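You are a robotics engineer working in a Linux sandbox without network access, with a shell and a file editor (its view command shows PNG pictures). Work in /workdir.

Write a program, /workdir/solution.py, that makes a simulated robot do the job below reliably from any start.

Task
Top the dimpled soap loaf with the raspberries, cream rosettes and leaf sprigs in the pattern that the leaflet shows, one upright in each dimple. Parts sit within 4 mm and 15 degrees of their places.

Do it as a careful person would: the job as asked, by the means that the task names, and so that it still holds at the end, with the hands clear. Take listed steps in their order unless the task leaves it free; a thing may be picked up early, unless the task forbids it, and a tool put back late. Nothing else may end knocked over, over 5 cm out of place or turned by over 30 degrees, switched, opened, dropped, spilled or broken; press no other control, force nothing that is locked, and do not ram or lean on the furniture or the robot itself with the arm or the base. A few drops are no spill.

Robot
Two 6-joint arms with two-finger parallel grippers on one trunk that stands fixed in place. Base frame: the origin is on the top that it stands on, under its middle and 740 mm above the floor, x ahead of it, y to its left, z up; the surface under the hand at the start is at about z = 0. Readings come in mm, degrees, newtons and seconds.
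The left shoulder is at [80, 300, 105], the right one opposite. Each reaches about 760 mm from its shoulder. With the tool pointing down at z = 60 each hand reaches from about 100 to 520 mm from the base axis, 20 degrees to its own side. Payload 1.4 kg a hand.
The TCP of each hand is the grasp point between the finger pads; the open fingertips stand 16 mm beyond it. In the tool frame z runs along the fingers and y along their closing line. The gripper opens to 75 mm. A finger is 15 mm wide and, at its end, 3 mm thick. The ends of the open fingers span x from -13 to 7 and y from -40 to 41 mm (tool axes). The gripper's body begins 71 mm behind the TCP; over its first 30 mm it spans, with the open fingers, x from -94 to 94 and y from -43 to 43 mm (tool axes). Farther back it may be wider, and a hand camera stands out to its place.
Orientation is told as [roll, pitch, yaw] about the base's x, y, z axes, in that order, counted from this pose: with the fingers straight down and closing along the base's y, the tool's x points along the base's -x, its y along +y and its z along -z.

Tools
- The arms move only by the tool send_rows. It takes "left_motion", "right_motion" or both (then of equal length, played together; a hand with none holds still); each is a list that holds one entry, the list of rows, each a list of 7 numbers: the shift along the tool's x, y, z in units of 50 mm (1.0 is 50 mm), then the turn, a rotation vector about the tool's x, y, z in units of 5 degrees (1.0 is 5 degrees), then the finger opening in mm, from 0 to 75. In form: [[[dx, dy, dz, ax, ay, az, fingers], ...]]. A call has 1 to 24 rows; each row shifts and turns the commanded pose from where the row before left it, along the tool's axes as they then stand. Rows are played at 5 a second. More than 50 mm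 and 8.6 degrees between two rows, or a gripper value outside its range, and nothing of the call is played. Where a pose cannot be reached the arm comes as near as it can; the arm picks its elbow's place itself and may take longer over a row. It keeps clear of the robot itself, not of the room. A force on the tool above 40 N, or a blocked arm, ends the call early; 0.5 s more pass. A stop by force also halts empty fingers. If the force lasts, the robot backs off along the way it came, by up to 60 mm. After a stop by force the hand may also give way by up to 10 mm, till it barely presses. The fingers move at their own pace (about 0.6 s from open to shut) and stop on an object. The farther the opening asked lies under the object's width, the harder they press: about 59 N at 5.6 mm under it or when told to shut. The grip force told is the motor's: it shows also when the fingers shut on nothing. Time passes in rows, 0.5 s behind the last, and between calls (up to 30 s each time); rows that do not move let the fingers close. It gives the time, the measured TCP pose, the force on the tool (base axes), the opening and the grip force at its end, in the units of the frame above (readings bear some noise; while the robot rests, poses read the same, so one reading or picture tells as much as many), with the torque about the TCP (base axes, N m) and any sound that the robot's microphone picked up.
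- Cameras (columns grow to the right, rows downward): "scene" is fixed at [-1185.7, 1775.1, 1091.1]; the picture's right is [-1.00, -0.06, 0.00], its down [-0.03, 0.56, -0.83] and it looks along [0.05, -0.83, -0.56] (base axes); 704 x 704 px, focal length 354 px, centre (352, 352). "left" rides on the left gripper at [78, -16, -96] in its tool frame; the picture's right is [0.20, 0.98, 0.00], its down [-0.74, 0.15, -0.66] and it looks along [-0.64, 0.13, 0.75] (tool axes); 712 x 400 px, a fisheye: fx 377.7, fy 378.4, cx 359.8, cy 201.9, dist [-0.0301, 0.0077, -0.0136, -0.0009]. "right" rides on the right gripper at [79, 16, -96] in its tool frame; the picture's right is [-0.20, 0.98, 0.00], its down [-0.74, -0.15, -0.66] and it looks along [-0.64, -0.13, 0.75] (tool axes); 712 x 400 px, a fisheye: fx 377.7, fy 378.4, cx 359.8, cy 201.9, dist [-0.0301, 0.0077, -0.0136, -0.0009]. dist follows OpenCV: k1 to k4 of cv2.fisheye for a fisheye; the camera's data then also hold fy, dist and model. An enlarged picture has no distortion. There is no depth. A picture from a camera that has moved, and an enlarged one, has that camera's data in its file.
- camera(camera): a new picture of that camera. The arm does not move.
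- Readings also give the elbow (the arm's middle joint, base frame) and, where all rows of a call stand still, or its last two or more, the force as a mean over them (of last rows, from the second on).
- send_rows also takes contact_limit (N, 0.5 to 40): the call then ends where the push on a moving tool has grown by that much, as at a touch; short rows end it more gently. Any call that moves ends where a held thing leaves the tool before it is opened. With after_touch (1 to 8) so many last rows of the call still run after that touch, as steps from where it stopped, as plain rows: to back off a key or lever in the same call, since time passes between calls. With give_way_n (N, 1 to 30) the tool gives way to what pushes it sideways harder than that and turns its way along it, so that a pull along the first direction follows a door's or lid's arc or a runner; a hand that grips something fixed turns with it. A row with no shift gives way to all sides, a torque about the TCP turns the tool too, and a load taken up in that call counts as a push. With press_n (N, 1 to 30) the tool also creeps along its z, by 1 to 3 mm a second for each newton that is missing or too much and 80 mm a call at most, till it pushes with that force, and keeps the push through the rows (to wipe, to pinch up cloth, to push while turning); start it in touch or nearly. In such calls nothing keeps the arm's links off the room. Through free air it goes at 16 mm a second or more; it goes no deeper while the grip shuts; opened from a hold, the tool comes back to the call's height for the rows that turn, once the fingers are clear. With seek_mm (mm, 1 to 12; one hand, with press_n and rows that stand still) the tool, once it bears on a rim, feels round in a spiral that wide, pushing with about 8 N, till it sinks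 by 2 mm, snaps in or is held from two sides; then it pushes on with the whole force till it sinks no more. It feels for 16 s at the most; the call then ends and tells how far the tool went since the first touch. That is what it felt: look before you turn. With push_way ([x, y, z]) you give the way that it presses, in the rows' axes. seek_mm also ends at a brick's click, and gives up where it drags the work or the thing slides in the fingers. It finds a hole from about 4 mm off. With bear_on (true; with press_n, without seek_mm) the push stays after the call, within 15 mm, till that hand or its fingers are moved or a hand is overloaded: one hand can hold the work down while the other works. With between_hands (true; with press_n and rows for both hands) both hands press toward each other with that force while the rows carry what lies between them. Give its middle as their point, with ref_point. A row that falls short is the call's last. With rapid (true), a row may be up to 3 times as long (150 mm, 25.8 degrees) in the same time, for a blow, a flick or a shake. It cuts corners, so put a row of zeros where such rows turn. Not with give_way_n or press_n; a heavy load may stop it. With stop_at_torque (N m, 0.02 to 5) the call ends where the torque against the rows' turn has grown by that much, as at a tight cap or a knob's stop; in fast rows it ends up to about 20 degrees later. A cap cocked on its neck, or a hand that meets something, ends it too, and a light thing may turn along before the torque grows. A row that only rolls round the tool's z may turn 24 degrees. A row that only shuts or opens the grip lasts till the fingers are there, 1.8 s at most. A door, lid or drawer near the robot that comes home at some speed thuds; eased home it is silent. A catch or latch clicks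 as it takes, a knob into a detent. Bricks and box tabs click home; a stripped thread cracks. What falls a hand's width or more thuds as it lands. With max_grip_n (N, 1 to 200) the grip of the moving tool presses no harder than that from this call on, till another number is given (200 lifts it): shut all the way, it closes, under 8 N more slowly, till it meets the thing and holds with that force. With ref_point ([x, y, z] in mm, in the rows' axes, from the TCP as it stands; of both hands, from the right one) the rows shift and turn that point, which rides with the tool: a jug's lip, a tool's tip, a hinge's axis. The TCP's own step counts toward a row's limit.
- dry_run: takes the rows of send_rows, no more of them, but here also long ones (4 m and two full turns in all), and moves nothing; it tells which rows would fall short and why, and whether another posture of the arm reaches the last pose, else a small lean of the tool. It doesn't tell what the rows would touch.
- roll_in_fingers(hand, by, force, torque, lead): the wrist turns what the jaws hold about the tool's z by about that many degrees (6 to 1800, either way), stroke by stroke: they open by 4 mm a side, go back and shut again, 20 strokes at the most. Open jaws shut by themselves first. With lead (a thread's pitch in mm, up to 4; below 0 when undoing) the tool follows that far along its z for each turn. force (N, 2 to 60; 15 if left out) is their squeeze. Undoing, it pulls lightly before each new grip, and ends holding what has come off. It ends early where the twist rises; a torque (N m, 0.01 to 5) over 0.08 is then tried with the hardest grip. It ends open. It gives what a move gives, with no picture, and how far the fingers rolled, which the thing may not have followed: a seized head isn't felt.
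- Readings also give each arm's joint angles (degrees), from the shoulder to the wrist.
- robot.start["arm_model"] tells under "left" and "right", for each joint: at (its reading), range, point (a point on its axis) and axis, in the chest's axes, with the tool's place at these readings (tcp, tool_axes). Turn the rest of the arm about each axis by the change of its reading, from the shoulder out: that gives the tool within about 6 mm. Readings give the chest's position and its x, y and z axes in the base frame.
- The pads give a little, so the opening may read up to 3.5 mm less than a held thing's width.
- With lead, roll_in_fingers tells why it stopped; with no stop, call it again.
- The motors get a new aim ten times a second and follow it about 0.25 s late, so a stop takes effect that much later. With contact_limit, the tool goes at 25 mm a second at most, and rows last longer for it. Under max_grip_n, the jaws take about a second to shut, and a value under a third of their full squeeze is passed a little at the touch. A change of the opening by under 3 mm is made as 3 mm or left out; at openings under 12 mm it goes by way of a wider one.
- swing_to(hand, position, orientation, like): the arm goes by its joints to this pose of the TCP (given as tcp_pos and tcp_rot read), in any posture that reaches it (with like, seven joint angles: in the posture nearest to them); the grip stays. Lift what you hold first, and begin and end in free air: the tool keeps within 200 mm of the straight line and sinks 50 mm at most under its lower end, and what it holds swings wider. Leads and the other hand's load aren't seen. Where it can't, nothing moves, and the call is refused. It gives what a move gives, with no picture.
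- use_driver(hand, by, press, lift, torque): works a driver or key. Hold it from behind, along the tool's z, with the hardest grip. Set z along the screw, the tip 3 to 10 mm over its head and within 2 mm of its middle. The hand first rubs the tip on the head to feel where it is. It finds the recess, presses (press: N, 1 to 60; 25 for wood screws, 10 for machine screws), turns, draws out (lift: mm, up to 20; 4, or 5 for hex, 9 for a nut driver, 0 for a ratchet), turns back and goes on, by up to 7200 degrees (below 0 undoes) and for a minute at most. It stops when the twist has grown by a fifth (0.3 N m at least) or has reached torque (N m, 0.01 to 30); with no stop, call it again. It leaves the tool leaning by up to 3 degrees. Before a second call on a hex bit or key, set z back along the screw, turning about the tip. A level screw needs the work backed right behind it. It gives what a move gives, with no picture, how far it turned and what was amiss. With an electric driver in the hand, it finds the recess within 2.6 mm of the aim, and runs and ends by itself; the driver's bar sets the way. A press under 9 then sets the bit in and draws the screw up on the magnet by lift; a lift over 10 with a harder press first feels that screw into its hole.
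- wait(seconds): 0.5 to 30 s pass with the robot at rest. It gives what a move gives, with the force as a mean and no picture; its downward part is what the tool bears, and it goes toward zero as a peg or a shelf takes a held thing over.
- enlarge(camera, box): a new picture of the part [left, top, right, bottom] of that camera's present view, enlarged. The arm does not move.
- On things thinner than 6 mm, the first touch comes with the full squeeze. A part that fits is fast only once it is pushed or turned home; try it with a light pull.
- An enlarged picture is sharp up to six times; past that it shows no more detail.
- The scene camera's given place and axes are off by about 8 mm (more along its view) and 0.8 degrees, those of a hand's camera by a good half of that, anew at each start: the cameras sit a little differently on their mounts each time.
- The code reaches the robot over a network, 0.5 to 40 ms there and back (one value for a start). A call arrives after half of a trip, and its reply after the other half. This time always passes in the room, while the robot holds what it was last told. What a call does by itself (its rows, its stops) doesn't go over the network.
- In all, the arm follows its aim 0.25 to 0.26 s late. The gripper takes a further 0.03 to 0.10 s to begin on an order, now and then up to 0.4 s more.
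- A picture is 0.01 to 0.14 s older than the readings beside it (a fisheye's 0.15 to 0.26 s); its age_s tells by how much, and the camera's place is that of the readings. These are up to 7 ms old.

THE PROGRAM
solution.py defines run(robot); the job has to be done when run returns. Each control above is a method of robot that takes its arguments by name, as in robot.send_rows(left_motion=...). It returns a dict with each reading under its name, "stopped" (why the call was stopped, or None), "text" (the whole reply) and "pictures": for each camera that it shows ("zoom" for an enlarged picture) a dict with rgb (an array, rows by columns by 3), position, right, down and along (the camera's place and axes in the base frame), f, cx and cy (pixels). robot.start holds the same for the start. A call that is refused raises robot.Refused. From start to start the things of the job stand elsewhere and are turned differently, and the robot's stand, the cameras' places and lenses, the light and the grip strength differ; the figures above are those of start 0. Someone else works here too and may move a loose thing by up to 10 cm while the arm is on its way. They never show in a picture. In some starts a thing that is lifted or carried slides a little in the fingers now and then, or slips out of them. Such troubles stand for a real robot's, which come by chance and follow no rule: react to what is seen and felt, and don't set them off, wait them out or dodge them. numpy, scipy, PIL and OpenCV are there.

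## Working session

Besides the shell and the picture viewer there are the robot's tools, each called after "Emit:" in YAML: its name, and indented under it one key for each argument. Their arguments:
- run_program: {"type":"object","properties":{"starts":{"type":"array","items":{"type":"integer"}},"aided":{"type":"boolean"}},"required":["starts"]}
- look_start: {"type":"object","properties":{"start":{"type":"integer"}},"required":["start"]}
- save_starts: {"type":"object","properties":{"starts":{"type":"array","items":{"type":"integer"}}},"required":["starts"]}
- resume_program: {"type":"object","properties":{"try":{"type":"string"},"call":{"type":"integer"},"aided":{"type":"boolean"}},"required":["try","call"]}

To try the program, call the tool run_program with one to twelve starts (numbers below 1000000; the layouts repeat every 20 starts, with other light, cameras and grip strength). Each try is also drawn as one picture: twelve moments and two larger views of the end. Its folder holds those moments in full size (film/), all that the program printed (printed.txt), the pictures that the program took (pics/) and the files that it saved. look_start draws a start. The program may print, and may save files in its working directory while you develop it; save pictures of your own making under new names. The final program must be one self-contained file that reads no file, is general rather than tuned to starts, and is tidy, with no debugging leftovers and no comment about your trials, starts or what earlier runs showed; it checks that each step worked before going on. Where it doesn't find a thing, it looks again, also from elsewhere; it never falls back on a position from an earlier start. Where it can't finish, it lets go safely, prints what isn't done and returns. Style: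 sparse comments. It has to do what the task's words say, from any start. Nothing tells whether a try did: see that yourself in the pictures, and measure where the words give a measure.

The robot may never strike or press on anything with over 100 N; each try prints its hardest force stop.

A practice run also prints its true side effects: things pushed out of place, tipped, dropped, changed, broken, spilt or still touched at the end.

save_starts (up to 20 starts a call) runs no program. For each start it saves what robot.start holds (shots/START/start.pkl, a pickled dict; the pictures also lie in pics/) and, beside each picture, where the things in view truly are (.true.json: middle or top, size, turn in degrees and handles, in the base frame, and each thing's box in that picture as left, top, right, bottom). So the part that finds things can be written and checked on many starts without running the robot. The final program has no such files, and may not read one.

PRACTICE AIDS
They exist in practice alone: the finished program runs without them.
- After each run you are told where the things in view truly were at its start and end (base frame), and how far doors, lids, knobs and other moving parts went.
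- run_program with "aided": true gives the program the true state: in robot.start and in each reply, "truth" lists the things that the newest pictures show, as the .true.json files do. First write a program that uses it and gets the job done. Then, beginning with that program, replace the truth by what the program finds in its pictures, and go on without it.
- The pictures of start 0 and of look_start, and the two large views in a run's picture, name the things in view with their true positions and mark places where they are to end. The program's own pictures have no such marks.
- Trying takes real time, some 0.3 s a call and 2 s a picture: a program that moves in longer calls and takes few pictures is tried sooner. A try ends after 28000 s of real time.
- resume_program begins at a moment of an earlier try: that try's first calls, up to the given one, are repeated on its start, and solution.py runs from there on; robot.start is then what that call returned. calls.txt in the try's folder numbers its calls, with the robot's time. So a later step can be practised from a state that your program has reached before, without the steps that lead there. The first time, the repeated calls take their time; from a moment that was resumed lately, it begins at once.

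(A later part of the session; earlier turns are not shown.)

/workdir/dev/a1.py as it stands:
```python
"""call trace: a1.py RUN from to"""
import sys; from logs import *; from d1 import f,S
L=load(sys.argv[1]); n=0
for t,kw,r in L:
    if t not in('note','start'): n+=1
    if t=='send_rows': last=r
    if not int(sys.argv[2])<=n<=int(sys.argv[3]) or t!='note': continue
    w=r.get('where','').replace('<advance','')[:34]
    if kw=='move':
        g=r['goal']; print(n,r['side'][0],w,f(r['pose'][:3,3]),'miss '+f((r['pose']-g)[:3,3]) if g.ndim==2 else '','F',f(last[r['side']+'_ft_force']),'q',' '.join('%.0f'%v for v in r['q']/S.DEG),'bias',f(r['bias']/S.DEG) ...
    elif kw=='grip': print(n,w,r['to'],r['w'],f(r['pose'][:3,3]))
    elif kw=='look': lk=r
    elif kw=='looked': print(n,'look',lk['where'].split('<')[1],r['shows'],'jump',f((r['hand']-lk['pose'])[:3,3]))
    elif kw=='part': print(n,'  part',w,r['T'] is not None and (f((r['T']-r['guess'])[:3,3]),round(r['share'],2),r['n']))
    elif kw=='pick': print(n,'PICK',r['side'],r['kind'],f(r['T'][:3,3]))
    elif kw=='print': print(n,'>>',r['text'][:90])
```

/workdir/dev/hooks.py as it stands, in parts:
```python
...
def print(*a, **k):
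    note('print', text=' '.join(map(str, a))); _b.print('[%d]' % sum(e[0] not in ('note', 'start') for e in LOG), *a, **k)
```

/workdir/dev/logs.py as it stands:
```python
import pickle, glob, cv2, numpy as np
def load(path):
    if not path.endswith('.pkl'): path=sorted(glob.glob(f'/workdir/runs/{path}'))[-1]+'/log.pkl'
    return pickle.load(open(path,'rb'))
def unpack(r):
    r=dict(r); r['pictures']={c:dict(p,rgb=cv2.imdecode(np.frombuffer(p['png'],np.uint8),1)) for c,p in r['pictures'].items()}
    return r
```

Emit:
run_program:
  starts: [0,1,3,4,10,13,16,18,19,7,9,14]
  aided: true

```text
start 0: the program ran to its end; ended at 169 s after 71 calls; force stops 0; side effects: topping loaf is still touched; picture: runs/014_start0/film.png
truly, at the start (base frame, mm): dimpled soap loaf middle [247.0, -66.0, 44.0], turned 110.0 degrees; raspberry embed middle [322.0, 190.0, 14.0], turned -65.0 degrees; raspberry embed middle [272.0, 281.0, 14.0], turned 51.0 degrees; raspberry embed middle [272.0, 235.0, 14.0], turned 98.0 degrees; raspberry embed middle [272.0, 189.0, 14.0], turned 145.0 degrees; raspberry embed middle [318.0, 281.0, 14.0], turned -168.0 degrees; raspberry embed middle [318.0, 235.0, 14.0], turned -121.0 degrees; cream rosette middle [223.0, -299.0, 15.0], turned -90.0 degrees; cream rosette middle [223.0, -345.0, 15.0], turned -43.0 degrees; cream rosette middle [223.0, -391.0, 15.0], turned 4.0 degrees; cream rosette middle [269.0, -299.0, 15.0], turned 51.0 degrees; cream rosette middle [269.0, -345.0, 15.0], turned 98.0 degrees; cream rosette middle [269.0, -391.0, 15.0], turned 145.0 degrees; leaf sprig middle [317.0, -336.0, 17.0], turned -143.0 degrees; leaf sprig middle [351.0, -400.0, 17.0], turned 8.0 degrees; leaf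 sprig middle [315.0, -391.0, 17.0], turned 4.0 degrees
truly, at the end (base frame, mm): dimpled soap loaf middle [247.0, -66.0, 44.0], turned 110.0 degrees; cream rosette middle [223.0, -299.0, 15.0], turned -90.0 degrees; cream rosette middle [223.0, -345.0, 15.0], turned -43.0 degrees; cream rosette middle [223.0, -391.0, 15.0], turned 4.0 degrees; cream rosette middle [269.0, -299.0, 15.0], turned 51.0 degrees; cream rosette middle [269.0, -345.0, 15.0], turned 98.0 degrees; cream rosette middle [269.0, -391.0, 15.0], turned 145.0 degrees; leaf sprig middle [317.0, -336.0, 17.0], turned -143.0 degrees; leaf sprig middle [351.0, -400.0, 17.0], turned 8.0 degrees; leaf sprig middle [315.0, -391.0, 17.0], turned 4.0 degrees; leaf sprig middle [361.0, -299.0, 17.0], turned 51.0 degrees; leaf sprig middle [361.0, -345.0, 17.0], turned 98.0 degrees; rosette tray middle [292.0, -345.0, 6.0], turned -90.0 degrees; raspberry tray middle [272.0, 235.0, 6.0], turned -90.0 degrees; topping leaflet middle [548.0, -93.0, 133.0], turned -86.0 degrees
Traceback (most recent call last):
  File "solution.py", line 1545, in run
    try: _run(Recorder(robot))
         ~~~~^^^^^^^^^^^^^^^^^
  File "solution.py", line 1460, in run
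    for hand in job.hands: job.calibrate(hand)
                           ~~~~~~~~~~~~~^^^^^^
  File "solution.py", line 1131, in calibrate
    self.survey(spots, np.ones(len(spots)), (300, 190)[k % 2], hands=[hand], variety=0.25)
    ~~~~~~~~~~~^^^^^^^^^^^^^^^^^^^^^^^^^^^^^^^^^^^^^^^^^^^^^^^^^^^^^^^^^^^^^^^^^^^^^^^^^^^
  File "solution.py", line 1104, in survey
    hand.move(*way)
    ~~~~~~~~~^^^^^^
  File "solution.py", line 1557, in new
    r = old(*a, **k); after(r, *a, **k); return r
  File "solution.py", line 788, in move
    raise Mishap(f"the {self.side} arm fell short")
<run_path>.Mishap: the right arm fell short
[71] real 338 s, cpu 9 s, 170 entries

start 1: the program ran to its end; ended at 972 s after 550 calls; force stops 0; side effects: none; picture: runs/014_start1/film.png
truly, at the start (base frame, mm): dimpled soap loaf middle [226.0, -19.0, 44.0], turned -139.0 degrees; raspberry embed middle [226.0, 331.0, 14.0], turned -90.0 degrees; raspberry embed middle [226.0, 285.0, 14.0], turned -43.0 degrees; raspberry embed middle [272.0, 331.0, 14.0], turned 51.0 degrees; raspberry embed middle [272.0, 285.0, 14.0], turned 98.0 degrees; raspberry embed middle [272.0, 239.0, 14.0], turned 145.0 degrees; raspberry embed middle [318.0, 331.0, 14.0], turned -168.0 degrees; raspberry embed middle [318.0, 285.0, 14.0], turned -121.0 degrees; cream rosette middle [223.0, -249.0, 15.0], turned -90.0 degrees; cream rosette middle [223.0, -295.0, 15.0], turned -43.0 degrees; cream rosette middle [223.0, -341.0, 15.0], turned 4.0 degrees; cream rosette middle [269.0, -249.0, 15.0], turned 51.0 degrees; cream rosette middle [269.0, -295.0, 15.0], turned 98.0 degrees; cream rosette middle [363.0, -356.0, 15.0], turned -58.0 degrees; leaf sprig middle [315.0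, -249.0, 17.0], turned -90.0 degrees; leaf sprig middle [315.0, -295.0, 17.0], turned -43.0 degrees
truly, at the end (base frame, mm): dimpled soap loaf middle [226.0, -19.0, 44.0], turned -139.0 degrees; raspberry embed middle [293.0, -193.0, 10.0], turned -137.0 degrees; raspberry embed middle [181.0, -46.0, 87.0], turned -137.0 degrees; raspberry embed middle [259.0, -350.0, 14.0], turned -39.0 degrees; raspberry embed middle [322.0, -156.0, 10.0], turned 162.0 degrees; cream rosette middle [246.0, -311.0, 15.0], turned -100.0 degrees; cream rosette middle [306.0, -344.0, 15.0], turned 27.0 degrees; cream rosette middle [363.0, -356.0, 15.0], turned -58.0 degrees; leaf sprig middle [161.0, -72.0, 84.0], turned -46.0 degrees; leaf sprig middle [361.0, -249.0, 17.0], turned 51.0 degrees; leaf sprig middle [361.0, -295.0, 17.0], turned 98.0 degrees; rosette tray middle [292.0, -295.0, 6.0], turned -90.0 degrees; raspberry tray middle [272.0, 285.0, 6.0], turned -90.0 degrees
[69] a cream rosette is not where it was
[280] dropped t 1 [168. 181.  12.] [160. 138.   9.] 100
[306] dropped y 1 [242. 309.  12.] [251. 318.  15.] 0
[332] dropped y 1 [ 251. -307.   12.] [ 246. -311.   15.] 0
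[348] dropped t 1 [409. 342.  12.] [446. 355.   9.] 100
[375] dropped y 1 [ 304. -340.   12.] [ 306. -344.   15.] 0
[380] Mishap('there is no room round a raspberry')
[408] dropped y 0 [ 248. -348.   12.] [ 259. -350.   14.] 0
[436] dropped l 0 [184. -44.  88.] [181. -46.  87.] 0
[465] dropped t 0 [ 291. -183.   12.] [ 293. -193.   10.] 0
[484] dropped t 0 [ 333. -144.   12.] [ 322. -156.   10.] 0
[492] Mishap('the fingers missed a leaf sprig')
[495] Mishap('a leaf sprig is not where it was')
[509] dropped l 2 [177. -52.  88.] [161. -72.  84.] 107
[550] real 1973 s, cpu 43 s, 1543 entries

start 3: the program ran to its end; ended at 1069 s after 609 calls; force stops 0; side effects: none; picture: runs/014_start3/film.png
truly, at the start (base frame, mm): dimpled soap loaf middle [312.0, 91.0, 44.0], turned -79.0 degrees; raspberry embed middle [271.0, 428.0, 14.0], turned -90.0 degrees; raspberry embed middle [271.0, 382.0, 14.0], turned -43.0 degrees; raspberry embed middle [272.0, 336.0, 14.0], turned 4.0 degrees; raspberry embed middle [317.0, 428.0, 14.0], turned 51.0 degrees; raspberry embed middle [360.0, 372.0, 14.0], turned -37.0 degrees; raspberry embed middle [318.0, 336.0, 14.0], turned 145.0 degrees; raspberry embed middle [363.0, 428.0, 14.0], turned -168.0 degrees; raspberry embed middle [357.0, 330.0, 14.0], turned 5.0 degrees; cream rosette middle [273.0, -149.0, 15.0], turned -90.0 degrees; cream rosette middle [273.0, -195.0, 15.0], turned -43.0 degrees; cream rosette middle [273.0, -241.0, 15.0], turned 4.0 degrees; cream rosette middle [319.0, -149.0, 15.0], turned 51.0 degrees; cream rosette middle [319.0, -195.0, 15.0], turned 98.0 degrees; cream rosette middle [319.0, -241.0, 15.0], turned 145.0 degrees; leaf sprig middle [365.0, -149.0, 17.0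], turned -90.0 degrees
truly, at the end (base frame, mm): dimpled soap loaf middle [312.0, 91.0, 44.0], turned -79.0 degrees; raspberry embed middle [297.0, 154.0, 87.0], turned -156.0 degrees; raspberry embed middle [331.0, 449.0, 13.0], turned 24.0 degrees; raspberry embed middle [207.0, -52.0, 9.0], turned 15.0 degrees; raspberry embed middle [207.0, 384.0, 10.0], turned 34.0 degrees; raspberry embed middle [360.0, 372.0, 14.0], turned -37.0 degrees; raspberry embed middle [182.0, 0.0, 10.0], turned 71.0 degrees; raspberry embed middle [370.0, 429.0, 14.0], turned -166.0 degrees; raspberry embed middle [357.0, 330.0, 14.0], turned 5.0 degrees; cream rosette middle [416.0, -212.0, 13.0], turned -13.0 degrees; cream rosette middle [288.0, 111.0, 87.0], turned -49.0 degrees; cream rosette middle [162.0, 255.0, 9.0], turned 104.0 degrees; cream rosette middle [327.0, 195.0, 87.0], turned 80.0 degrees; cream rosette middle [350.0, 408.0, 13.0], turned -80.0 degrees; cream rosette middle [169.0, 142.0, 11.0], turned -170.0 degrees; leaf sprig middle [266.0, 189.0, 86.0], turned -75.0 degrees
[287] dropped t 1 [210. 300.  12.] [162. 255.   9.] 100
[297] Mishap('a cream rosette is not where it was')
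[311] dropped y 1 [ 386. -251.   12.] [ 416. -212.   13.] 100
[343] dropped t 1 [170. 139.  12.] [169. 142.  11.] 0
[370] dropped y 1 [339. 425.  12.] [354. 414.  13.] 100
[400] dropped t 0 [210. -20.  12.] [207. -52.   9.] 104
[425] dropped y 0 [354. 421.  12.] [331. 449.  13.] 104
[453] dropped l 0 [303. 147.  88.] [297. 154.  87.] 0
[480] dropped t 0 [171.  21.  12.] [182.   0.  10.] 0
[508] dropped t 0 [209. 380.  12.] [207. 384.  10.] 0
[535] dropped l 2 [307. 135.  88.] [266. 189.  86.] 0
[550] dropped t 2 [ 290. -342.   12.] [266. 189.  86.] 0
[564] dropped l 2 [314.  82.  88.] [266. 189.  86.] 0
[609] real 2157 s, cpu 43 s, 1739 entries

start 4: the program ran to its end; ended at 1142 s after 637 calls; force stops 0; side effects: none; picture: runs/014_start4/film.png
truly, at the start (base frame, mm): dimpled soap loaf middle [269.0, 40.0, 44.0], turned -110.0 degrees; raspberry embed middle [222.0, 379.0, 14.0], turned -88.0 degrees; raspberry embed middle [320.0, 285.0, 14.0], turned -170.0 degrees; raspberry embed middle [225.0, 287.0, 14.0], turned 6.0 degrees; raspberry embed middle [268.0, 380.0, 14.0], turned 53.0 degrees; raspberry embed middle [269.0, 334.0, 14.0], turned 100.0 degrees; raspberry embed middle [271.0, 288.0, 14.0], turned 147.0 degrees; raspberry embed middle [314.0, 382.0, 14.0], turned -166.0 degrees; raspberry embed middle [315.0, 336.0, 14.0], turned -119.0 degrees; cream rosette middle [223.0, -199.0, 15.0], turned -90.0 degrees; cream rosette middle [223.0, -245.0, 15.0], turned -43.0 degrees; cream rosette middle [223.0, -291.0, 15.0], turned 4.0 degrees; cream rosette middle [269.0, -199.0, 15.0], turned 51.0 degrees; cream rosette middle [269.0, -245.0, 15.0], turned 98.0 degrees; cream rosette middle [269.0, -291.0, 15.0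], turned 145.0 degrees; leaf sprig middle [355.0, -283.0, 17.0], turned 10.0 degrees
truly, at the end (base frame, mm): dimpled soap loaf middle [269.0, 40.0, 44.0], turned -110.0 degrees; raspberry embed middle [433.0, -111.0, 9.0], turned 166.0 degrees; raspberry embed middle [320.0, 285.0, 14.0], turned -170.0 degrees; raspberry embed middle [268.0, 380.0, 14.0], turned 53.0 degrees; raspberry embed middle [290.0, 325.0, 14.0], turned 97.0 degrees; raspberry embed middle [176.0, 61.0, 10.0], turned 44.0 degrees; raspberry embed middle [314.0, 382.0, 14.0], turned -166.0 degrees; raspberry embed middle [315.0, 336.0, 14.0], turned -119.0 degrees; cream rosette middle [362.0, -114.0, 9.0], turned -76.0 degrees; cream rosette middle [317.0, 76.0, 85.0], turned 170.0 degrees; cream rosette middle [255.0, -2.0, 82.0], turned -141.0 degrees; cream rosette middle [331.0, 130.0, 86.0], turned 92.0 degrees; cream rosette middle [230.0, -346.0, 9.0], turned 60.0 degrees; cream rosette middle [316.0, -226.0, 15.0], turned 104.0 degrees; leaf sprig middle [300.0, -265.0, 17.0], turned 15.0 degrees; leaf sprig middle [280.0, 149.0, 87.0], turned 33.0 degrees
[295] dropped l 1 [251. -39.  88.] [253.  -2.  83.] 125
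[323] dropped l 1 [316. 100.  88.] [317.  76.  85.] 100
[355] dropped t 1 [ 330. -139.   12.] [ 362. -114.    9.] 100
[385] dropped y 1 [ 294. -239.   12.] [ 316. -226.   15.] 0
[417] dropped t 1 [ 248. -380.   12.] [ 230. -346.    9.] 100
[448] dropped y 0 [250. 293.  12.] [244. 304.  14.] 0
[463] dropped t 0 [ 414. -101.   12.] [ 433. -111.    9.] 104
[495] dropped t 0 [171.  60.  12.] [176.  61.  10.] 0
[511] dropped t 0 [133. -19.  12.] [120. -47.   9.] 104
[541] dropped y 0 [298. 317.  12.] [290. 325.  14.] 0
[568] dropped l 2 [245. -45.  88.] [244. -57.  86.] 100
[596] dropped y 2 [ 292. -277.   12.] [ 300. -265.   17.] 0
[610] dropped t 2 [409.  19.  12.] [280. 149.  87.] 14
[637] real 2220 s, cpu 47 s, 1802 entries

start 10: the program ran to its end; ended at 1030 s after 558 calls; force stops 0; side effects: none; picture: runs/014_start10/film.png
truly, at the start (base frame, mm): dimpled soap loaf middle [237.0, -13.0, 44.0], turned -101.0 degrees; raspberry embed middle [236.0, 329.0, 14.0], turned -94.0 degrees; raspberry embed middle [233.0, 283.0, 14.0], turned -47.0 degrees; raspberry embed middle [230.0, 237.0, 14.0], turned 0.0 degrees; raspberry embed middle [282.0, 326.0, 14.0], turned 47.0 degrees; raspberry embed middle [279.0, 280.0, 14.0], turned 94.0 degrees; raspberry embed middle [276.0, 234.0, 14.0], turned 141.0 degrees; raspberry embed middle [328.0, 322.0, 14.0], turned -172.0 degrees; raspberry embed middle [332.0, 256.0, 14.0], turned 172.0 degrees; cream rosette middle [223.0, -249.0, 15.0], turned -90.0 degrees; cream rosette middle [223.0, -295.0, 15.0], turned -43.0 degrees; cream rosette middle [223.0, -341.0, 15.0], turned 4.0 degrees; cream rosette middle [269.0, -249.0, 15.0], turned 51.0 degrees; cream rosette middle [269.0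, -295.0, 15.0], turned 98.0 degrees; cream rosette middle [269.0, -341.0, 15.0], turned 145.0 degrees; leaf sprig middle [315.0, -249.0, 17.0], turned -90.0 degrees
truly, at the end (base frame, mm): dimpled soap loaf middle [237.0, -13.0, 44.0], turned -101.0 degrees; raspberry embed middle [236.0, 329.0, 14.0], turned -94.0 degrees; raspberry embed middle [376.0, -142.0, 10.0], turned -49.0 degrees; raspberry embed middle [285.0, 327.0, 14.0], turned 47.0 degrees; raspberry embed middle [229.0, -46.0, 87.0], turned 35.0 degrees; raspberry embed middle [374.0, -59.0, 10.0], turned 69.0 degrees; raspberry embed middle [235.0, -9.0, 82.0], turned 167.0 degrees; cream rosette middle [231.0, 11.0, 87.0], turned -28.0 degrees; cream rosette middle [331.0, -101.0, 11.0], turned 10.0 degrees; cream rosette middle [262.0, 322.0, 13.0], turned 139.0 degrees; cream rosette middle [248.0, -290.0, 15.0], turned 103.0 degrees; cream rosette middle [431.0, -159.0, 9.0], turned 78.0 degrees; leaf sprig middle [285.0, -264.0, 17.0], turned -94.0 degrees; leaf sprig middle [206.0, -27.0, 86.0], turned -42.0 degrees; leaf sprig middle [361.0, -249.0, 17.0], turned 51.0 degrees; leaf sprig middle [304.0, -279.0, 17.0], turned -152.0 degrees
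[219] a leaf sprig is not where it was
[279] dropped t 1 [ 331. -101.   12.] [ 331. -101.   11.] 0
[293] dropped y 1 [241. 291.  12.] [262. 322.  13.] 100
[322] dropped l 1 [224.   5.  88.] [231.  11.  87.] 0
[352] dropped y 1 [ 233. -290.   12.] [ 248. -290.   15.] 0
[367] dropped t 1 [ 372. -180.   12.] [ 431. -159.    9.] 100
[392] dropped t 0 [ 368. -141.   12.] [ 376. -142.   10.] 0
[420] dropped t 0 [128. 101.  12.] [129.  37.   9.] 104
[448] dropped l 0 [219. -38.  88.] [229. -43.  87.] 0
[461] dropped t 0 [369. -60.  12.] [374. -59.  10.] 0
[475] dropped l 0 [227. -28.  88.] [229. -46.  87.] 16
[490] dropped t 2 [369.  61.  12.] [206. -27.  86.] 0
[503] dropped y 2 [ 277. -266.   12.] [ 285. -264.   17.] 0
[531] dropped y 2 [ 298. -281.   12.] [ 304. -279.   17.] 0
[558] real 2014 s, cpu 45 s, 1582 entries

start 13: the program ran to its end; ended at 969 s after 543 calls; force stops 0; side effects: none; picture: runs/014_start13/film.png
truly, at the start (base frame, mm): dimpled soap loaf middle [227.0, 2.0, 44.0], turned 146.0 degrees; raspberry embed middle [226.0, 331.0, 14.0], turned -90.0 degrees; raspberry embed middle [226.0, 285.0, 14.0], turned -43.0 degrees; raspberry embed middle [226.0, 239.0, 14.0], turned 4.0 degrees; raspberry embed middle [272.0, 331.0, 14.0], turned 51.0 degrees; raspberry embed middle [272.0, 285.0, 14.0], turned 98.0 degrees; raspberry embed middle [272.0, 239.0, 14.0], turned 145.0 degrees; raspberry embed middle [318.0, 331.0, 14.0], turned -168.0 degrees; raspberry embed middle [318.0, 268.0, 14.0], turned -62.0 degrees; cream rosette middle [223.0, -249.0, 15.0], turned -90.0 degrees; cream rosette middle [223.0, -295.0, 15.0], turned -43.0 degrees; cream rosette middle [223.0, -341.0, 15.0], turned 4.0 degrees;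 cream rosette middle [269.0, -249.0, 15.0], turned 51.0 degrees; cream rosette middle [269.0, -295.0, 15.0], turned 98.0 degrees; cream rosette middle [269.0, -341.0, 15.0], turned 145.0 degrees; leaf sprig middle [315.0, -249.0, 17.0], turned -90.0 degrees
truly, at the end (base frame, mm): dimpled soap loaf middle [227.0, 2.0, 44.0], turned 146.0 degrees; raspberry embed middle [204.0, -177.0, 10.0], turned -93.0 degrees; raspberry embed middle [226.0, 0.0, 85.0], turned -56.0 degrees; raspberry embed middle [172.0, -134.0, 9.0], turned 12.0 degrees; cream rosette middle [160.0, 15.0, 82.0], turned -123.0 degrees; cream rosette middle [276.0, -41.0, 87.0], turned 34.0 degrees; cream rosette middle [276.0, -308.0, 15.0], turned 30.0 degrees; cream rosette middle [154.0, 83.0, 86.0], turned -130.0 degrees; leaf sprig middle [230.0, -31.0, 86.0], turned -44.0 degrees; leaf sprig middle [323.0, -254.0, 17.0], turned 24.0 degrees; leaf sprig middle [361.0, -249.0, 17.0], turned 51.0 degrees; leaf sprig middle [297.0, -412.0, 13.0], turned 75.0 degrees; rosette tray middle [292.0, -295.0, 6.0], turned -90.0 degrees; raspberry tray middle [272.0, 285.0, 6.0], turned -90.0 degrees
[232] a leaf sprig is not where it was
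[270] dropped l 1 [286. -46.  88.] [276. -41.  87.] 0
[286] dropped y 1 [309. 232.  12.] [318. 232.  15.] 0
[300] dropped l 1 [162.  33.  88.] [157.  49.  86.] 12
[328] dropped t 1 [293. 100.  12.] [285. 142.   9.] 100
[356] dropped y 1 [ 286. -323.   12.] [ 276. -308.   15.] 0
[370] dropped t 0 [170. 260.  12.] [161. 263.  10.] 0
[390] dropped t 0 [ 202. -183.   12.] [ 204. -177.   10.] 0
[405] dropped l 0 [229.  -8.  88.] [226.   0.  85.] 13
[408] Mishap('the right arm fell short')
[425] dropped t 0 [162. -96.  12.] [ 172. -134.    9.] 104
[459] dropped t 2 [169. 181.  12.] [161. 185.  13.] 0
[487] dropped y 2 [ 322. -262.   12.] [ 323. -254.   17.] 0
[512] dropped t 2 [ 292. -420.   12.] [ 323. -254.   17.] 0
[543] real 1914 s, cpu 44 s, 1563 entries

start 16: the program ran to its end; ended at 1143 s after 643 calls; force stops 0; side effects: none; picture: runs/014_start16/film.png
truly, at the start (base frame, mm): dimpled soap loaf middle [256.0, -9.0, 44.0], turned -72.0 degrees; raspberry embed middle [234.0, 317.0, 14.0], turned -90.0 degrees; raspberry embed middle [234.0, 271.0, 14.0], turned -43.0 degrees; raspberry embed middle [233.0, 225.0, 14.0], turned 4.0 degrees; raspberry embed middle [280.0, 316.0, 14.0], turned 51.0 degrees; raspberry embed middle [330.0, 226.0, 14.0], turned 136.0 degrees; raspberry embed middle [279.0, 224.0, 14.0], turned 145.0 degrees; raspberry embed middle [326.0, 316.0, 14.0], turned -168.0 degrees; raspberry embed middle [326.0, 270.0, 14.0], turned -121.0 degrees; cream rosette middle [223.0, -249.0, 15.0], turned -90.0 degrees; cream rosette middle [223.0, -295.0, 15.0], turned -43.0 degrees; cream rosette middle [223.0, -341.0, 15.0], turned 4.0 degrees; cream rosette middle [269.0, -249.0, 15.0], turned 51.0 degrees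; cream rosette middle [286.0, -298.0, 15.0], turned -173.0 degrees; cream rosette middle [355.0, -250.0, 15.0], turned -117.0 degrees; leaf sprig middle [315.0, -249.0, 17.0], turned -90.0 degrees
truly, at the end (base frame, mm): dimpled soap loaf middle [256.0, -9.0, 44.0], turned -72.0 degrees; raspberry embed middle [266.0, 262.0, 13.0], turned -141.0 degrees; raspberry embed middle [123.0, -61.0, 10.0], turned -132.0 degrees; raspberry embed middle [211.0, 296.0, 13.0], turned 37.0 degrees; raspberry embed middle [250.0, 25.0, 87.0], turned -8.0 degrees; raspberry embed middle [330.0, 226.0, 14.0], turned 136.0 degrees; raspberry embed middle [239.0, 49.0, 87.0], turned 131.0 degrees; raspberry embed middle [326.0, 270.0, 14.0], turned -121.0 degrees; cream rosette middle [254.0, 222.0, 15.0], turned -53.0 degrees; cream rosette middle [181.0, -111.0, 9.0], turned -55.0 degrees; cream rosette middle [268.0, -48.0, 84.0], turned 73.0 degrees; cream rosette middle [177.0, -199.0, 9.0], turned 35.0 degrees; cream rosette middle [171.0, -371.0, 9.0], turned 48.0 degrees; cream rosette middle [355.0, -250.0, 15.0], turned -117.0 degrees; leaf sprig middle [198.0, 83.0, 88.0], turned -73.0 degrees; leaf sprig middle [236.0, -37.0, 87.0], turned -122.0 degrees
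[115] a cream rosette is not where it was
[291] dropped t 1 [ 171. -142.   12.] [ 181. -111.    9.] 100
[319] dropped y 1 [259. 229.  12.] [259. 225.  15.] 0
[349] dropped l 1 [280. -41.  88.] [268. -48.  84.] 0
[364] dropped t 1 [ 168. -179.   12.] [ 177. -199.    9.] 100
[393] dropped t 1 [ 173. -338.   12.] [ 171. -371.    9.] 100
[423] dropped y 0 [273. 234.  12.] [258. 265.  13.] 104
[448] dropped t 0 [128. -61.  12.] [123. -61.  10.] 0
[464] dropped y 0 [240. 277.  12.] [266. 262.  13.] 104
[495] dropped l 0 [253.  32.  88.] [250.  25.  87.] 0
[523] dropped l 0 [241.  53.  88.] [239.  49.  87.] 0
[552] dropped t 2 [ 450. -220.   12.] [ 482. -232.    9.] 100
[579] dropped t 2 [ 170. -299.   12.] [ 358. -348.   17.] 0
[607] dropped y 2 [ 326. -274.   12.] [ 358. -348.   17.] 0
[643] real 2299 s, cpu 51 s, 1841 entries

start 18: the program ran to its end; ended at 1078 s after 598 calls; force stops 0; side effects: none; picture: runs/014_start18/film.png
truly, at the start (base frame, mm): dimpled soap loaf middle [209.0, 46.0, 44.0], turned -67.0 degrees; raspberry embed middle [262.0, 279.0, 14.0], turned 107.0 degrees; raspberry embed middle [214.0, 372.0, 14.0], turned 55.0 degrees; raspberry embed middle [217.0, 326.0, 14.0], turned 102.0 degrees; raspberry embed middle [221.0, 280.0, 14.0], turned 149.0 degrees; raspberry embed middle [260.0, 375.0, 14.0], turned -164.0 degrees; raspberry embed middle [263.0, 329.0, 14.0], turned -117.0 degrees; cream rosette middle [302.0, -298.0, 15.0], turned 89.0 degrees; cream rosette middle [219.0, -245.0, 15.0], turned 98.0 degrees; cream rosette middle [219.0, -291.0, 15.0], turned 145.0 degrees; leaf sprig middle [265.0, -199.0, 17.0], turned -90.0 degrees; leaf sprig middle [265.0, -245.0, 17.0], turned -43.0 degrees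; leaf sprig middle [265.0, -291.0, 17.0], turned 4.0 degrees; leaf sprig middle [311.0, -199.0, 17.0], turned 51.0 degrees; leaf sprig middle [311.0, -245.0, 17.0], turned 98.0 degrees; rosette tray middle [242.0, -245.0, 6.0], turned -90.0 degrees
truly, at the end (base frame, mm): dimpled soap loaf middle [209.0, 46.0, 44.0], turned -67.0 degrees; raspberry embed middle [262.0, 279.0, 14.0], turned 107.0 degrees; raspberry embed middle [338.0, 23.0, 10.0], turned -78.0 degrees; raspberry embed middle [256.0, -41.0, 87.0], turned 15.0 degrees; raspberry embed middle [199.0, -206.0, 14.0], turned -169.0 degrees; raspberry embed middle [263.0, 329.0, 14.0], turned -117.0 degrees; cream rosette middle [235.0, 11.0, 87.0], turned -63.0 degrees; cream rosette middle [266.0, -368.0, 9.0], turned -82.0 degrees; cream rosette middle [193.0, 154.0, 84.0], turned 103.0 degrees; cream rosette middle [331.0, 210.0, 9.0], turned 159.0 degrees; cream rosette middle [310.0, 108.0, 9.0], turned -138.0 degrees; cream rosette middle [283.0, 202.0, 9.0], turned -112.0 degrees; leaf sprig middle [427.0, -293.0, 13.0], turned -111.0 degrees; leaf sprig middle [144.0, 133.0, 86.0], turned 1.0 degrees; leaf sprig middle [191.0, 15.0, 87.0], turned 49.0 degrees; leaf sprig middle [311.0, -199.0, 17.0], turned 51.0 degrees
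[319] dropped l 1 [226.   9.  88.] [242.  38.  86.] 12
[335] dropped t 1 [ 210. -378.   12.] [ 266. -368.    9.] 100
[364] dropped t 1 [333. 181.  12.] [242.  38.  86.] 12
[380] dropped t 1 [290. 140.  12.] [310. 108.   9.] 100
[406] dropped t 1 [291. 181.  12.] [283. 202.   9.] 100
[437] dropped y 0 [ 218. -216.   12.] [ 234. -230.   14.] 0
[466] dropped t 0 [329.  19.  12.] [338.  23.  10.] 0
[481] dropped l 0 [243. -35.  88.] [256. -41.  87.] 0
[510] dropped y 0 [ 191. -205.   12.] [ 199. -206.   14.] 0
[526] dropped y 0 [161. 344.  12.] [173. 357.  14.] 0
[540] dropped t 2 [ 408. -298.   12.] [ 427. -293.   13.] 0
[554] dropped y 2 [ 193. -266.   12.] [ 311. -199.   17.] 0
[569] dropped l 2 [171.  79.  88.] [183.  86.  90.] 12
[598] real 2078 s, cpu 46 s, 1667 entries

start 19: the program ran to its end; ended at 1143 s after 641 calls; force stops 0; side effects: none; picture: runs/014_start19/film.png
truly, at the start (base frame, mm): dimpled soap loaf middle [277.0, 1.0, 44.0], turned 107.0 degrees; raspberry embed middle [226.0, 331.0, 14.0], turned -90.0 degrees; raspberry embed middle [226.0, 285.0, 14.0], turned -43.0 degrees; raspberry embed middle [226.0, 239.0, 14.0], turned 4.0 degrees; raspberry embed middle [272.0, 331.0, 14.0], turned 51.0 degrees; raspberry embed middle [312.0, 229.0, 14.0], turned 5.0 degrees; raspberry embed middle [272.0, 239.0, 14.0], turned 145.0 degrees; raspberry embed middle [318.0, 331.0, 14.0], turned -168.0 degrees; raspberry embed middle [318.0, 285.0, 14.0], turned -121.0 degrees; cream rosette middle [223.0, -249.0, 15.0], turned -90.0 degrees; cream rosette middle [355.0, -353.0, 15.0], turned -152.0 degrees; cream rosette middle [223.0, -341.0, 15.0], turned 4.0 degrees; cream rosette middle [269.0, -249.0, 15.0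], turned 51.0 degrees; cream rosette middle [269.0, -295.0, 15.0], turned 98.0 degrees; cream rosette middle [269.0, -341.0, 15.0], turned 145.0 degrees; leaf sprig middle [315.0, -249.0, 17.0], turned -90.0 degrees
truly, at the end (base frame, mm): dimpled soap loaf middle [277.0, 1.0, 44.0], turned 107.0 degrees; raspberry embed middle [260.0, 309.0, 13.0], turned -159.0 degrees; raspberry embed middle [292.0, -332.0, 14.0], turned -52.0 degrees; raspberry embed middle [272.0, 331.0, 14.0], turned 51.0 degrees; raspberry embed middle [315.0, 225.0, 14.0], turned 5.0 degrees; raspberry embed middle [275.0, 29.0, 87.0], turned 106.0 degrees; raspberry embed middle [262.0, 60.0, 87.0], turned 131.0 degrees; cream rosette middle [300.0, 244.0, 13.0], turned 24.0 degrees; cream rosette middle [355.0, -353.0, 15.0], turned -152.0 degrees; cream rosette middle [196.0, -68.0, 9.0], turned 168.0 degrees; cream rosette middle [287.0, -48.0, 85.0], turned 169.0 degrees; cream rosette middle [143.0, -77.0, 9.0], turned -171.0 degrees; leaf sprig middle [257.0, -28.0, 87.0], turned -77.0 degrees; leaf sprig middle [223.0, 93.0, 86.0], turned -6.0 degrees; leaf sprig middle [330.0, -277.0, 17.0], turned 26.0 degrees; raspberry tray middle [273.0, 285.0, 6.0], turned -90.0 degrees
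[197] a cream rosette is not where it was
[280] dropped t 1 [ 169. -102.   12.] [196. -68.   9.] 100
[309] dropped y 1 [312. 274.  12.] [299. 245.  13.] 100
[335] dropped l 1 [288. -28.  88.] [287. -48.  85.] 75
[364] dropped t 1 [128. -18.  12.] [143. -77.   9.] 100
[392] dropped t 1 [370. 100.  12.] [396.  64.   9.] 100
[427] dropped y 0 [ 292. -335.   12.] [ 302. -335.   14.] 0
[456] dropped t 0 [ 170. -182.   12.] [ 175. -182.   10.] 0
[471] dropped y 0 [262. 258.  12.] [259. 309.  13.] 104
[500] dropped l 0 [266.  38.  88.] [275.  29.  87.] 0
[527] dropped l 0 [258.  58.  88.] [262.  60.  87.] 0
[557] dropped t 2 [413. -62.  12.] [257. -28.  87.] 13
[571] dropped t 2 [413. -60.  12.] [257. -28.  87.] 13
[599] dropped y 2 [ 314. -277.   12.] [ 330. -277.   17.] 0
[641] real 2225 s, cpu 50 s, 1816 entries

start 7: the program ran to its end; ended at 1045 s after 585 calls; force stops 0; side effects: none; picture: runs/014_start7/film.png
truly, at the start (base frame, mm): dimpled soap loaf middle [184.0, 39.0, 44.0], turned -71.0 degrees; raspberry embed middle [225.0, 375.0, 14.0], turned 55.0 degrees; raspberry embed middle [228.0, 329.0, 14.0], turned 102.0 degrees; raspberry embed middle [231.0, 284.0, 14.0], turned 149.0 degrees; raspberry embed middle [271.0, 378.0, 14.0], turned -164.0 degrees; raspberry embed middle [279.0, 299.0, 14.0], turned -145.0 degrees; cream rosette middle [173.0, -199.0, 15.0], turned -90.0 degrees; cream rosette middle [173.0, -245.0, 15.0], turned -43.0 degrees; cream rosette middle [173.0, -291.0, 15.0], turned 4.0 degrees; cream rosette middle [219.0, -199.0, 15.0], turned 51.0 degrees; cream rosette middle [219.0, -245.0, 15.0], turned 98.0 degrees; cream rosette middle [219.0, -291.0, 15.0], turned 145.0 degrees; leaf sprig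 middle [265.0, -199.0, 17.0], turned -90.0 degrees; leaf sprig middle [265.0, -245.0, 17.0], turned -43.0 degrees; leaf sprig middle [265.0, -291.0, 17.0], turned 4.0 degrees; leaf sprig middle [304.0, -192.0, 17.0], turned 3.0 degrees
truly, at the end (base frame, mm): dimpled soap loaf middle [184.0, 39.0, 44.0], turned -71.0 degrees; raspberry embed middle [409.0, 263.0, 9.0], turned 85.0 degrees; raspberry embed middle [166.0, 123.0, 87.0], turned -152.0 degrees; raspberry embed middle [231.0, -218.0, 14.0], turned 95.0 degrees; cream rosette middle [197.0, 103.0, 85.0], turned 19.0 degrees; cream rosette middle [295.0, 177.0, 11.0], turned 26.0 degrees; cream rosette middle [319.0, -36.0, 11.0], turned 86.0 degrees; cream rosette middle [292.0, 100.0, 11.0], turned 101.0 degrees; cream rosette middle [246.0, -281.0, 15.0], turned 167.0 degrees; leaf sprig middle [141.0, 89.0, 84.0], turned -49.0 degrees; leaf sprig middle [167.0, 10.0, 86.0], turned 43.0 degrees; leaf sprig middle [333.0, 18.0, 13.0], turned 68.0 degrees; leaf sprig middle [187.0, -216.0, 13.0], turned 144.0 degrees; raspberry tray middle [228.0, 329.0, 6.0], turned -86.0 degrees; rosette tray middle [242.0, -245.0, 6.0], turned -90.0 degrees; clamp bar middle [105.0, 345.0, -273.0], turned -90.0 degrees
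[298] dropped t 1 [331. -20.  12.] [319. -36.  11.] 0
[317] dropped l 1 [167. 117.  88.] [197. 103.  85.] 70
[344] dropped y 1 [ 246. -275.   12.] [ 246. -281.   15.] 0
[358] dropped t 1 [290. 179.  12.] [295. 177.  11.] 0
[373] dropped t 1 [290. 102.  12.] [292. 100.  11.] 0
[389] dropped y 0 [ 221. -204.   12.] [ 231. -218.   14.] 0
[405] dropped l 0 [163. 126.  88.] [166. 123.  87.] 0
[420] dropped t 0 [251. 220.  12.] [255. 217.  10.] 0
[434] dropped y 0 [200. 359.  12.] [208. 365.  14.] 0
[464] dropped t 0 [371. 256.  12.] [409. 263.   9.] 104
[491] dropped l 2 [156. 112.  88.] [141.  89.  84.] 107
[520] dropped y 2 [ 209. -193.   12.] [ 187. -216.   13.] 100
[548] dropped t 2 [330.  22.  12.] [141.  89.  84.] 107
[585] real 2004 s, cpu 46 s, 1661 entries

start 9: the program ran to its end; ended at 1077 s after 585 calls; force stops 0; side effects: none; picture: runs/014_start9/film.png
truly, at the start (base frame, mm): dimpled soap loaf middle [331.0, 53.0, 44.0], turned -88.0 degrees; raspberry embed middle [270.0, 352.0, 14.0], turned 139.0 degrees; raspberry embed middle [371.0, 286.0, 14.0], turned 70.0 degrees; raspberry embed middle [271.0, 290.0, 14.0], turned 5.0 degrees; raspberry embed middle [315.0, 383.0, 14.0], turned 52.0 degrees; raspberry embed middle [316.0, 337.0, 14.0], turned 99.0 degrees; raspberry embed middle [317.0, 291.0, 14.0], turned 146.0 degrees; raspberry embed middle [361.0, 384.0, 14.0], turned -167.0 degrees; raspberry embed middle [362.0, 338.0, 14.0], turned -120.0 degrees; cream rosette middle [273.0, -199.0, 15.0], turned -90.0 degrees; cream rosette middle [273.0, -245.0, 15.0], turned -43.0 degrees; cream rosette middle [273.0, -291.0, 15.0], turned 4.0 degrees; cream rosette middle [319.0, -199.0, 15.0], turned 51.0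 degrees; cream rosette middle [319.0, -245.0, 15.0], turned 98.0 degrees; cream rosette middle [319.0, -291.0, 15.0], turned 145.0 degrees; leaf sprig middle [365.0, -199.0, 17.0], turned -90.0 degrees
truly, at the end (base frame, mm): dimpled soap loaf middle [331.0, 53.0, 44.0], turned -88.0 degrees; raspberry embed middle [211.0, -117.0, 9.0], turned 31.0 degrees; raspberry embed middle [371.0, 286.0, 14.0], turned 70.0 degrees; raspberry embed middle [337.0, 148.0, 87.0], turned -19.0 degrees; raspberry embed middle [334.0, 12.0, 83.0], turned -22.0 degrees; raspberry embed middle [199.0, 262.0, 10.0], turned 97.0 degrees; raspberry embed middle [199.0, 182.0, 10.0], turned 71.0 degrees; raspberry embed middle [361.0, 384.0, 14.0], turned -167.0 degrees; raspberry embed middle [362.0, 338.0, 14.0], turned -120.0 degrees; cream rosette middle [327.0, -232.0, 15.0], turned -113.0 degrees; cream rosette middle [348.0, -208.0, 15.0], turned -49.0 degrees; cream rosette middle [315.0, 111.0, 87.0], turned -4.0 degrees; cream rosette middle [355.0, 159.0, 84.0], turned 66.0 degrees; cream rosette middle [214.0, 66.0, 11.0], turned 86.0 degrees; cream rosette middle [209.0, -166.0, 9.0], turned -139.0 degrees; leaf sprig middle [171.0, 17.0, 9.0], turned -17.0 degrees
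[294] dropped l 1 [334. 104.  88.] [317. 113.  87.] 0
[312] dropped y 1 [ 349. -214.   12.] [ 348. -208.   15.] 0
[325] dropped y 1 [ 336. -236.   12.] [ 327. -232.   15.] 0
[342] dropped t 1 [ 208. -138.   12.] [ 209. -166.    9.] 100
[370] dropped t 1 [211.  61.  12.] [214.  66.  11.] 0
[383] dropped l 0 [348. 148.  88.] [337. 148.  87.] 0
[398] dropped t 0 [209. -98.  12.] [ 211. -117.    9.] 104
[425] dropped t 0 [210. 182.  12.] [199. 182.  10.] 0
[438] dropped t 0 [209. 261.  12.] [199. 262.  10.] 0
[451] dropped l 0 [337.  11.  88.] [334.  12.  83.] 0
[483] dropped t 2 [166. -23.  12.] [171.  17.   9.] 100
[513] dropped y 2 [ 348. -249.   12.] [171.  17.   9.] 100
[542] dropped y 2 [ 362. -287.   12.] [171.  17.   9.] 100
[585] real 1999 s, cpu 45 s, 1674 entries

start 14: the program ran to its end; ended at 1136 s after 633 calls; force stops 0; side effects: none; picture: runs/014_start14/film.png
truly, at the start (base frame, mm): dimpled soap loaf middle [228.0, 61.0, 44.0], turned -84.0 degrees; raspberry embed middle [226.0, 381.0, 14.0], turned -90.0 degrees; raspberry embed middle [213.0, 324.0, 14.0], turned -4.0 degrees; raspberry embed middle [226.0, 289.0, 14.0], turned 4.0 degrees; raspberry embed middle [272.0, 381.0, 14.0], turned 51.0 degrees; raspberry embed middle [272.0, 335.0, 14.0], turned 98.0 degrees; raspberry embed middle [272.0, 289.0, 14.0], turned 145.0 degrees; raspberry embed middle [318.0, 381.0, 14.0], turned -168.0 degrees; raspberry embed middle [318.0, 335.0, 14.0], turned -121.0 degrees; cream rosette middle [223.0, -199.0, 15.0], turned -90.0 degrees; cream rosette middle [223.0, -245.0, 15.0], turned -43.0 degrees; cream rosette middle [223.0, -291.0, 15.0], turned 4.0 degrees; cream rosette middle [269.0, -199.0, 15.0],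 turned 51.0 degrees; cream rosette middle [269.0, -245.0, 15.0], turned 98.0 degrees; cream rosette middle [269.0, -291.0, 15.0], turned 145.0 degrees; leaf sprig middle [315.0, -199.0, 17.0], turned -90.0 degrees
truly, at the end (base frame, mm): dimpled soap loaf middle [228.0, 61.0, 44.0], turned -84.0 degrees; raspberry embed middle [231.0, 153.0, 87.0], turned -170.0 degrees; raspberry embed middle [255.0, -37.0, 87.0], turned -27.0 degrees; raspberry embed middle [343.0, 178.0, 10.0], turned -48.0 degrees; raspberry embed middle [340.0, 57.0, 9.0], turned 10.0 degrees; cream rosette middle [138.0, -140.0, 11.0], turned -83.0 degrees; cream rosette middle [245.0, 168.0, 84.0], turned 28.0 degrees; cream rosette middle [260.0, -296.0, 15.0], turned 83.0 degrees; cream rosette middle [410.0, -252.0, 9.0], turned 91.0 degrees; leaf sprig middle [205.0, 37.0, 86.0], turned 20.0 degrees; leaf sprig middle [229.0, 59.0, 86.0], turned 97.0 degrees; leaf sprig middle [294.0, -287.0, 17.0], turned 91.0 degrees; raspberry tray middle [272.0, 335.0, 6.0], turned -90.0 degrees; rosette tray middle [292.0, -245.0, 6.0], turned -90.0 degrees; topping leaflet middle [510.0, 108.0, 133.0], turned -87.0 degrees; clamp bar middle [155.0, 345.0, -273.0], turned -90.0 degrees
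[301] dropped t 1 [329. 141.  12.] [361. 114.   9.] 100
[327] dropped y 1 [281. 325.  12.] [291. 323.  15.] 0
[353] dropped t 1 [ 132. -143.   12.] [ 138. -140.   11.] 0
[383] dropped t 1 [ 451. -220.   12.] [ 410. -252.    9.] 100
[412] dropped y 1 [ 236. -284.   12.] [ 260. -296.   15.] 0
[441] dropped l 0 [246. -35.  88.] [255. -37.  87.] 0
[455] dropped t 0 [332. 182.  12.] [343. 178.  10.] 0
[470] dropped l 0 [221. 155.  88.] [231. 153.  87.] 0
[499] dropped y 0 [222. 304.  12.] [258. 300.  13.] 104
[527] dropped t 0 [330.  61.  12.] [340.  57.   9.] 104
[562] dropped t 2 [366. 417.  12.] [419. 426.   9.] 100
[593] dropped y 2 [ 289. -285.   12.] [ 294. -287.   17.] 0
[606] dropped l 2 [219.  60.  88.] [229.  59.  86.] 0
[633] real 2172 s, cpu 49 s, 1799 entries
```

```bash
cd /workdir/dev; python a1.py 014_start0 18 75 | grep -v "^.. look survey \['loaf'\] jump ( *-\?[0-2]" | cut -c1-170 | tail -22; cat > x.py <<'E'
from logs import *
L=load('014_start0'); calls=[e for e in L if e[0] not in('note','start')]
for c in calls[-2:]:
    r=c[2]; print(len(c[1].get('right_motion',[[]])[0]),{k:v for k,v in r.items() if k.startswith('right') or k=='stopped'})
E
python x.py
```

```text
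32 l survey<calibrate (246.8 -96.5 195.5)  F (-1.5  1.5 -0.6) q -49 -10 119 6 22 -102 bias ( 0.0 -0.0 -0.0  0.0 -0.1 -0.0)
33 look survey [] jump ( 0.0  0.0  0.0)
34 l survey<calibrate (208.5 -140.6 288.2)  F (-0.4  3.0 -3.3) q -72 19 34 96 -18 -106 bias (-0.0 -0.0  0.1 -0.0 -0.1 -0.0)
36 l survey<calibrate (151.5 33.2 147.1)  F (-0.3  0.4 -1.1) q -59 7 75 97 18 -3 bias (-0.0 -0.1  0.2  0.0 -0.1  0.0)
37 look survey [] jump ( 0.0  0.0  0.0)
38 l survey<calibrate (277.2 114.9 360.1)  F (-0.9 -0.9 -1.1) q -9 -34 90 71 36 -96 bias ( 0.1 -0.1  0.1  0.1 -0.0  0.1)
41 l survey<calibrate (301.5 -157.1 164.6)  F ( 0.8  1.2  0.1) q -78 27 63 62 -37 92 bias ( 0.1 -0.1 -0.0  0.1 -0.1  0.0)
43 l survey<calibrate (217.2 70.2 272.4)  F (-0.1  0.5  0.2) q -87 -19 87 94 -39 91 bias ( 0.1 -0.1 -0.0  0.1 -0.1  0.1)
45 l survey<calibrate (195.2 -85.7 200.2)  F (-0.5 -0.2  0.3) q -77 -18 111 36 -2 107 bias ( 0.1 -0.0  0.0  0.0 -0.1  0.0)
48 l travel<park<employ<survey<calibrat (211.8 400.2 143.9)  F (-0.7 -2.7 -2.6) q 34 -24 100 92 1 6 bias ( 0.1  0.1  0.0 -0.1 -0.0  0.1)
49 r survey<calibrate (274.5 -300.4 207.2)  F ( 0.9  3.3 -2.0) q -50 -31 112 95 -50 84 bias (-0.0 -0.2  0.1  0.0  0.0 -0.0)
50 look survey [] jump ( 0.0  0.0  0.0)
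52 r survey<calibrate (245.0 -102.5 135.3)  F ( 0.6 -0.1 -0.2) q 79 5 94 90 38 -47 bias (-0.0 -0.1 -0.0  0.0  0.0  0.1)
53 look survey [] jump ( 0.0  0.0  0.0)
54 r survey<calibrate (210.1 -57.8 294.5)  F (-0.5 -0.2  2.0) q 23 -14 84 79 -64 17 bias (-0.0 -0.2  0.1 -0.1  0.1  0.1)
56 r survey<calibrate (198.5 48.9 170.5)  F ( 1.4 -0.3  0.4) q 68 -9 93 64 11 107 bias ( 0.0 -0.1  0.1 -0.1  0.1  0.1)
57 look survey [] jump ( 0.0  0.0  0.0)
59 r survey<calibrate (271.3 -130.2 246.9)  F ( 0.7  0.7 -0.2) q 47 -34 97 76 -3 -95 bias (-0.0 -0.2  0.2 -0.0 -0.0  0.0)
61 r survey<calibrate (208.5 -18.4 140.7)  F (-0.5 -1.7 -0.6) q 66 3 80 82 13 44 bias (-0.0 -0.2  0.2 -0.0  0.0 -0.0)
63 r survey<calibrate (195.3 -110.2 184.9)  F ( 1.9  1.6  2.5) q 34 -12 88 93 -35 -23 bias ( 0.0 -0.1  0.2 -0.1  0.1  0.0)
65 r survey<calibrate (315.4 -230.3 164.7)  F ( 1.2 -1.5  0.2) q -26 -24 128 45 -65 55 bias ( 0.0 -0.1  0.1  0.0  0.1 -0.1)
67 r survey<calibrate (231.7 -123.7 214.0)  F (-0.4 -2.5 -2.2) q 0 -23 115 93 -61 103 bias ( 0.0  0.0  0.1 -0.0  0.1 -0.1)
24 {'stopped': None, 'right_tcp_pos': [283.5, -222.3, 156.0], 'right_tcp_rot': [24.4, 66.2, 169.7], 'right_ft_force': [4.3, 5.1, 9.3], 'right_moment': [0.99, 0.19, -0.74], 'right_grip_width': 75.0, 'right_gripper_force': 0.3, 'right_joint angles': [64.7, -3.0, 0.0, 136.7, 72.9, 155.8, -71.7], 'right_elbow': [63.2, -294.9, 368.7], "right joints allow a turn about the tool's z of": [210.0, -40.0]}
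3 {'stopped': None, 'right_tcp_pos': [285.4, -212.7, 162.0], 'right_tcp_rot': [36.4, 67.6, -175.4], 'right_ft_force': [7.8, 5.0, 11.7], 'right_moment': [1.26, 0.21, -0.74], 'right_grip_width': 75.0, 'right_gripper_force': 0.0, 'right_joint angles': [66.1, -2.0, 0.0, 137.2, 73.2, 159.6, -73.8], 'right_elbow': [63.8, -289.8, 368.9], "right joints allow a turn about the tool's z of": [210.0, -30.0]}
```

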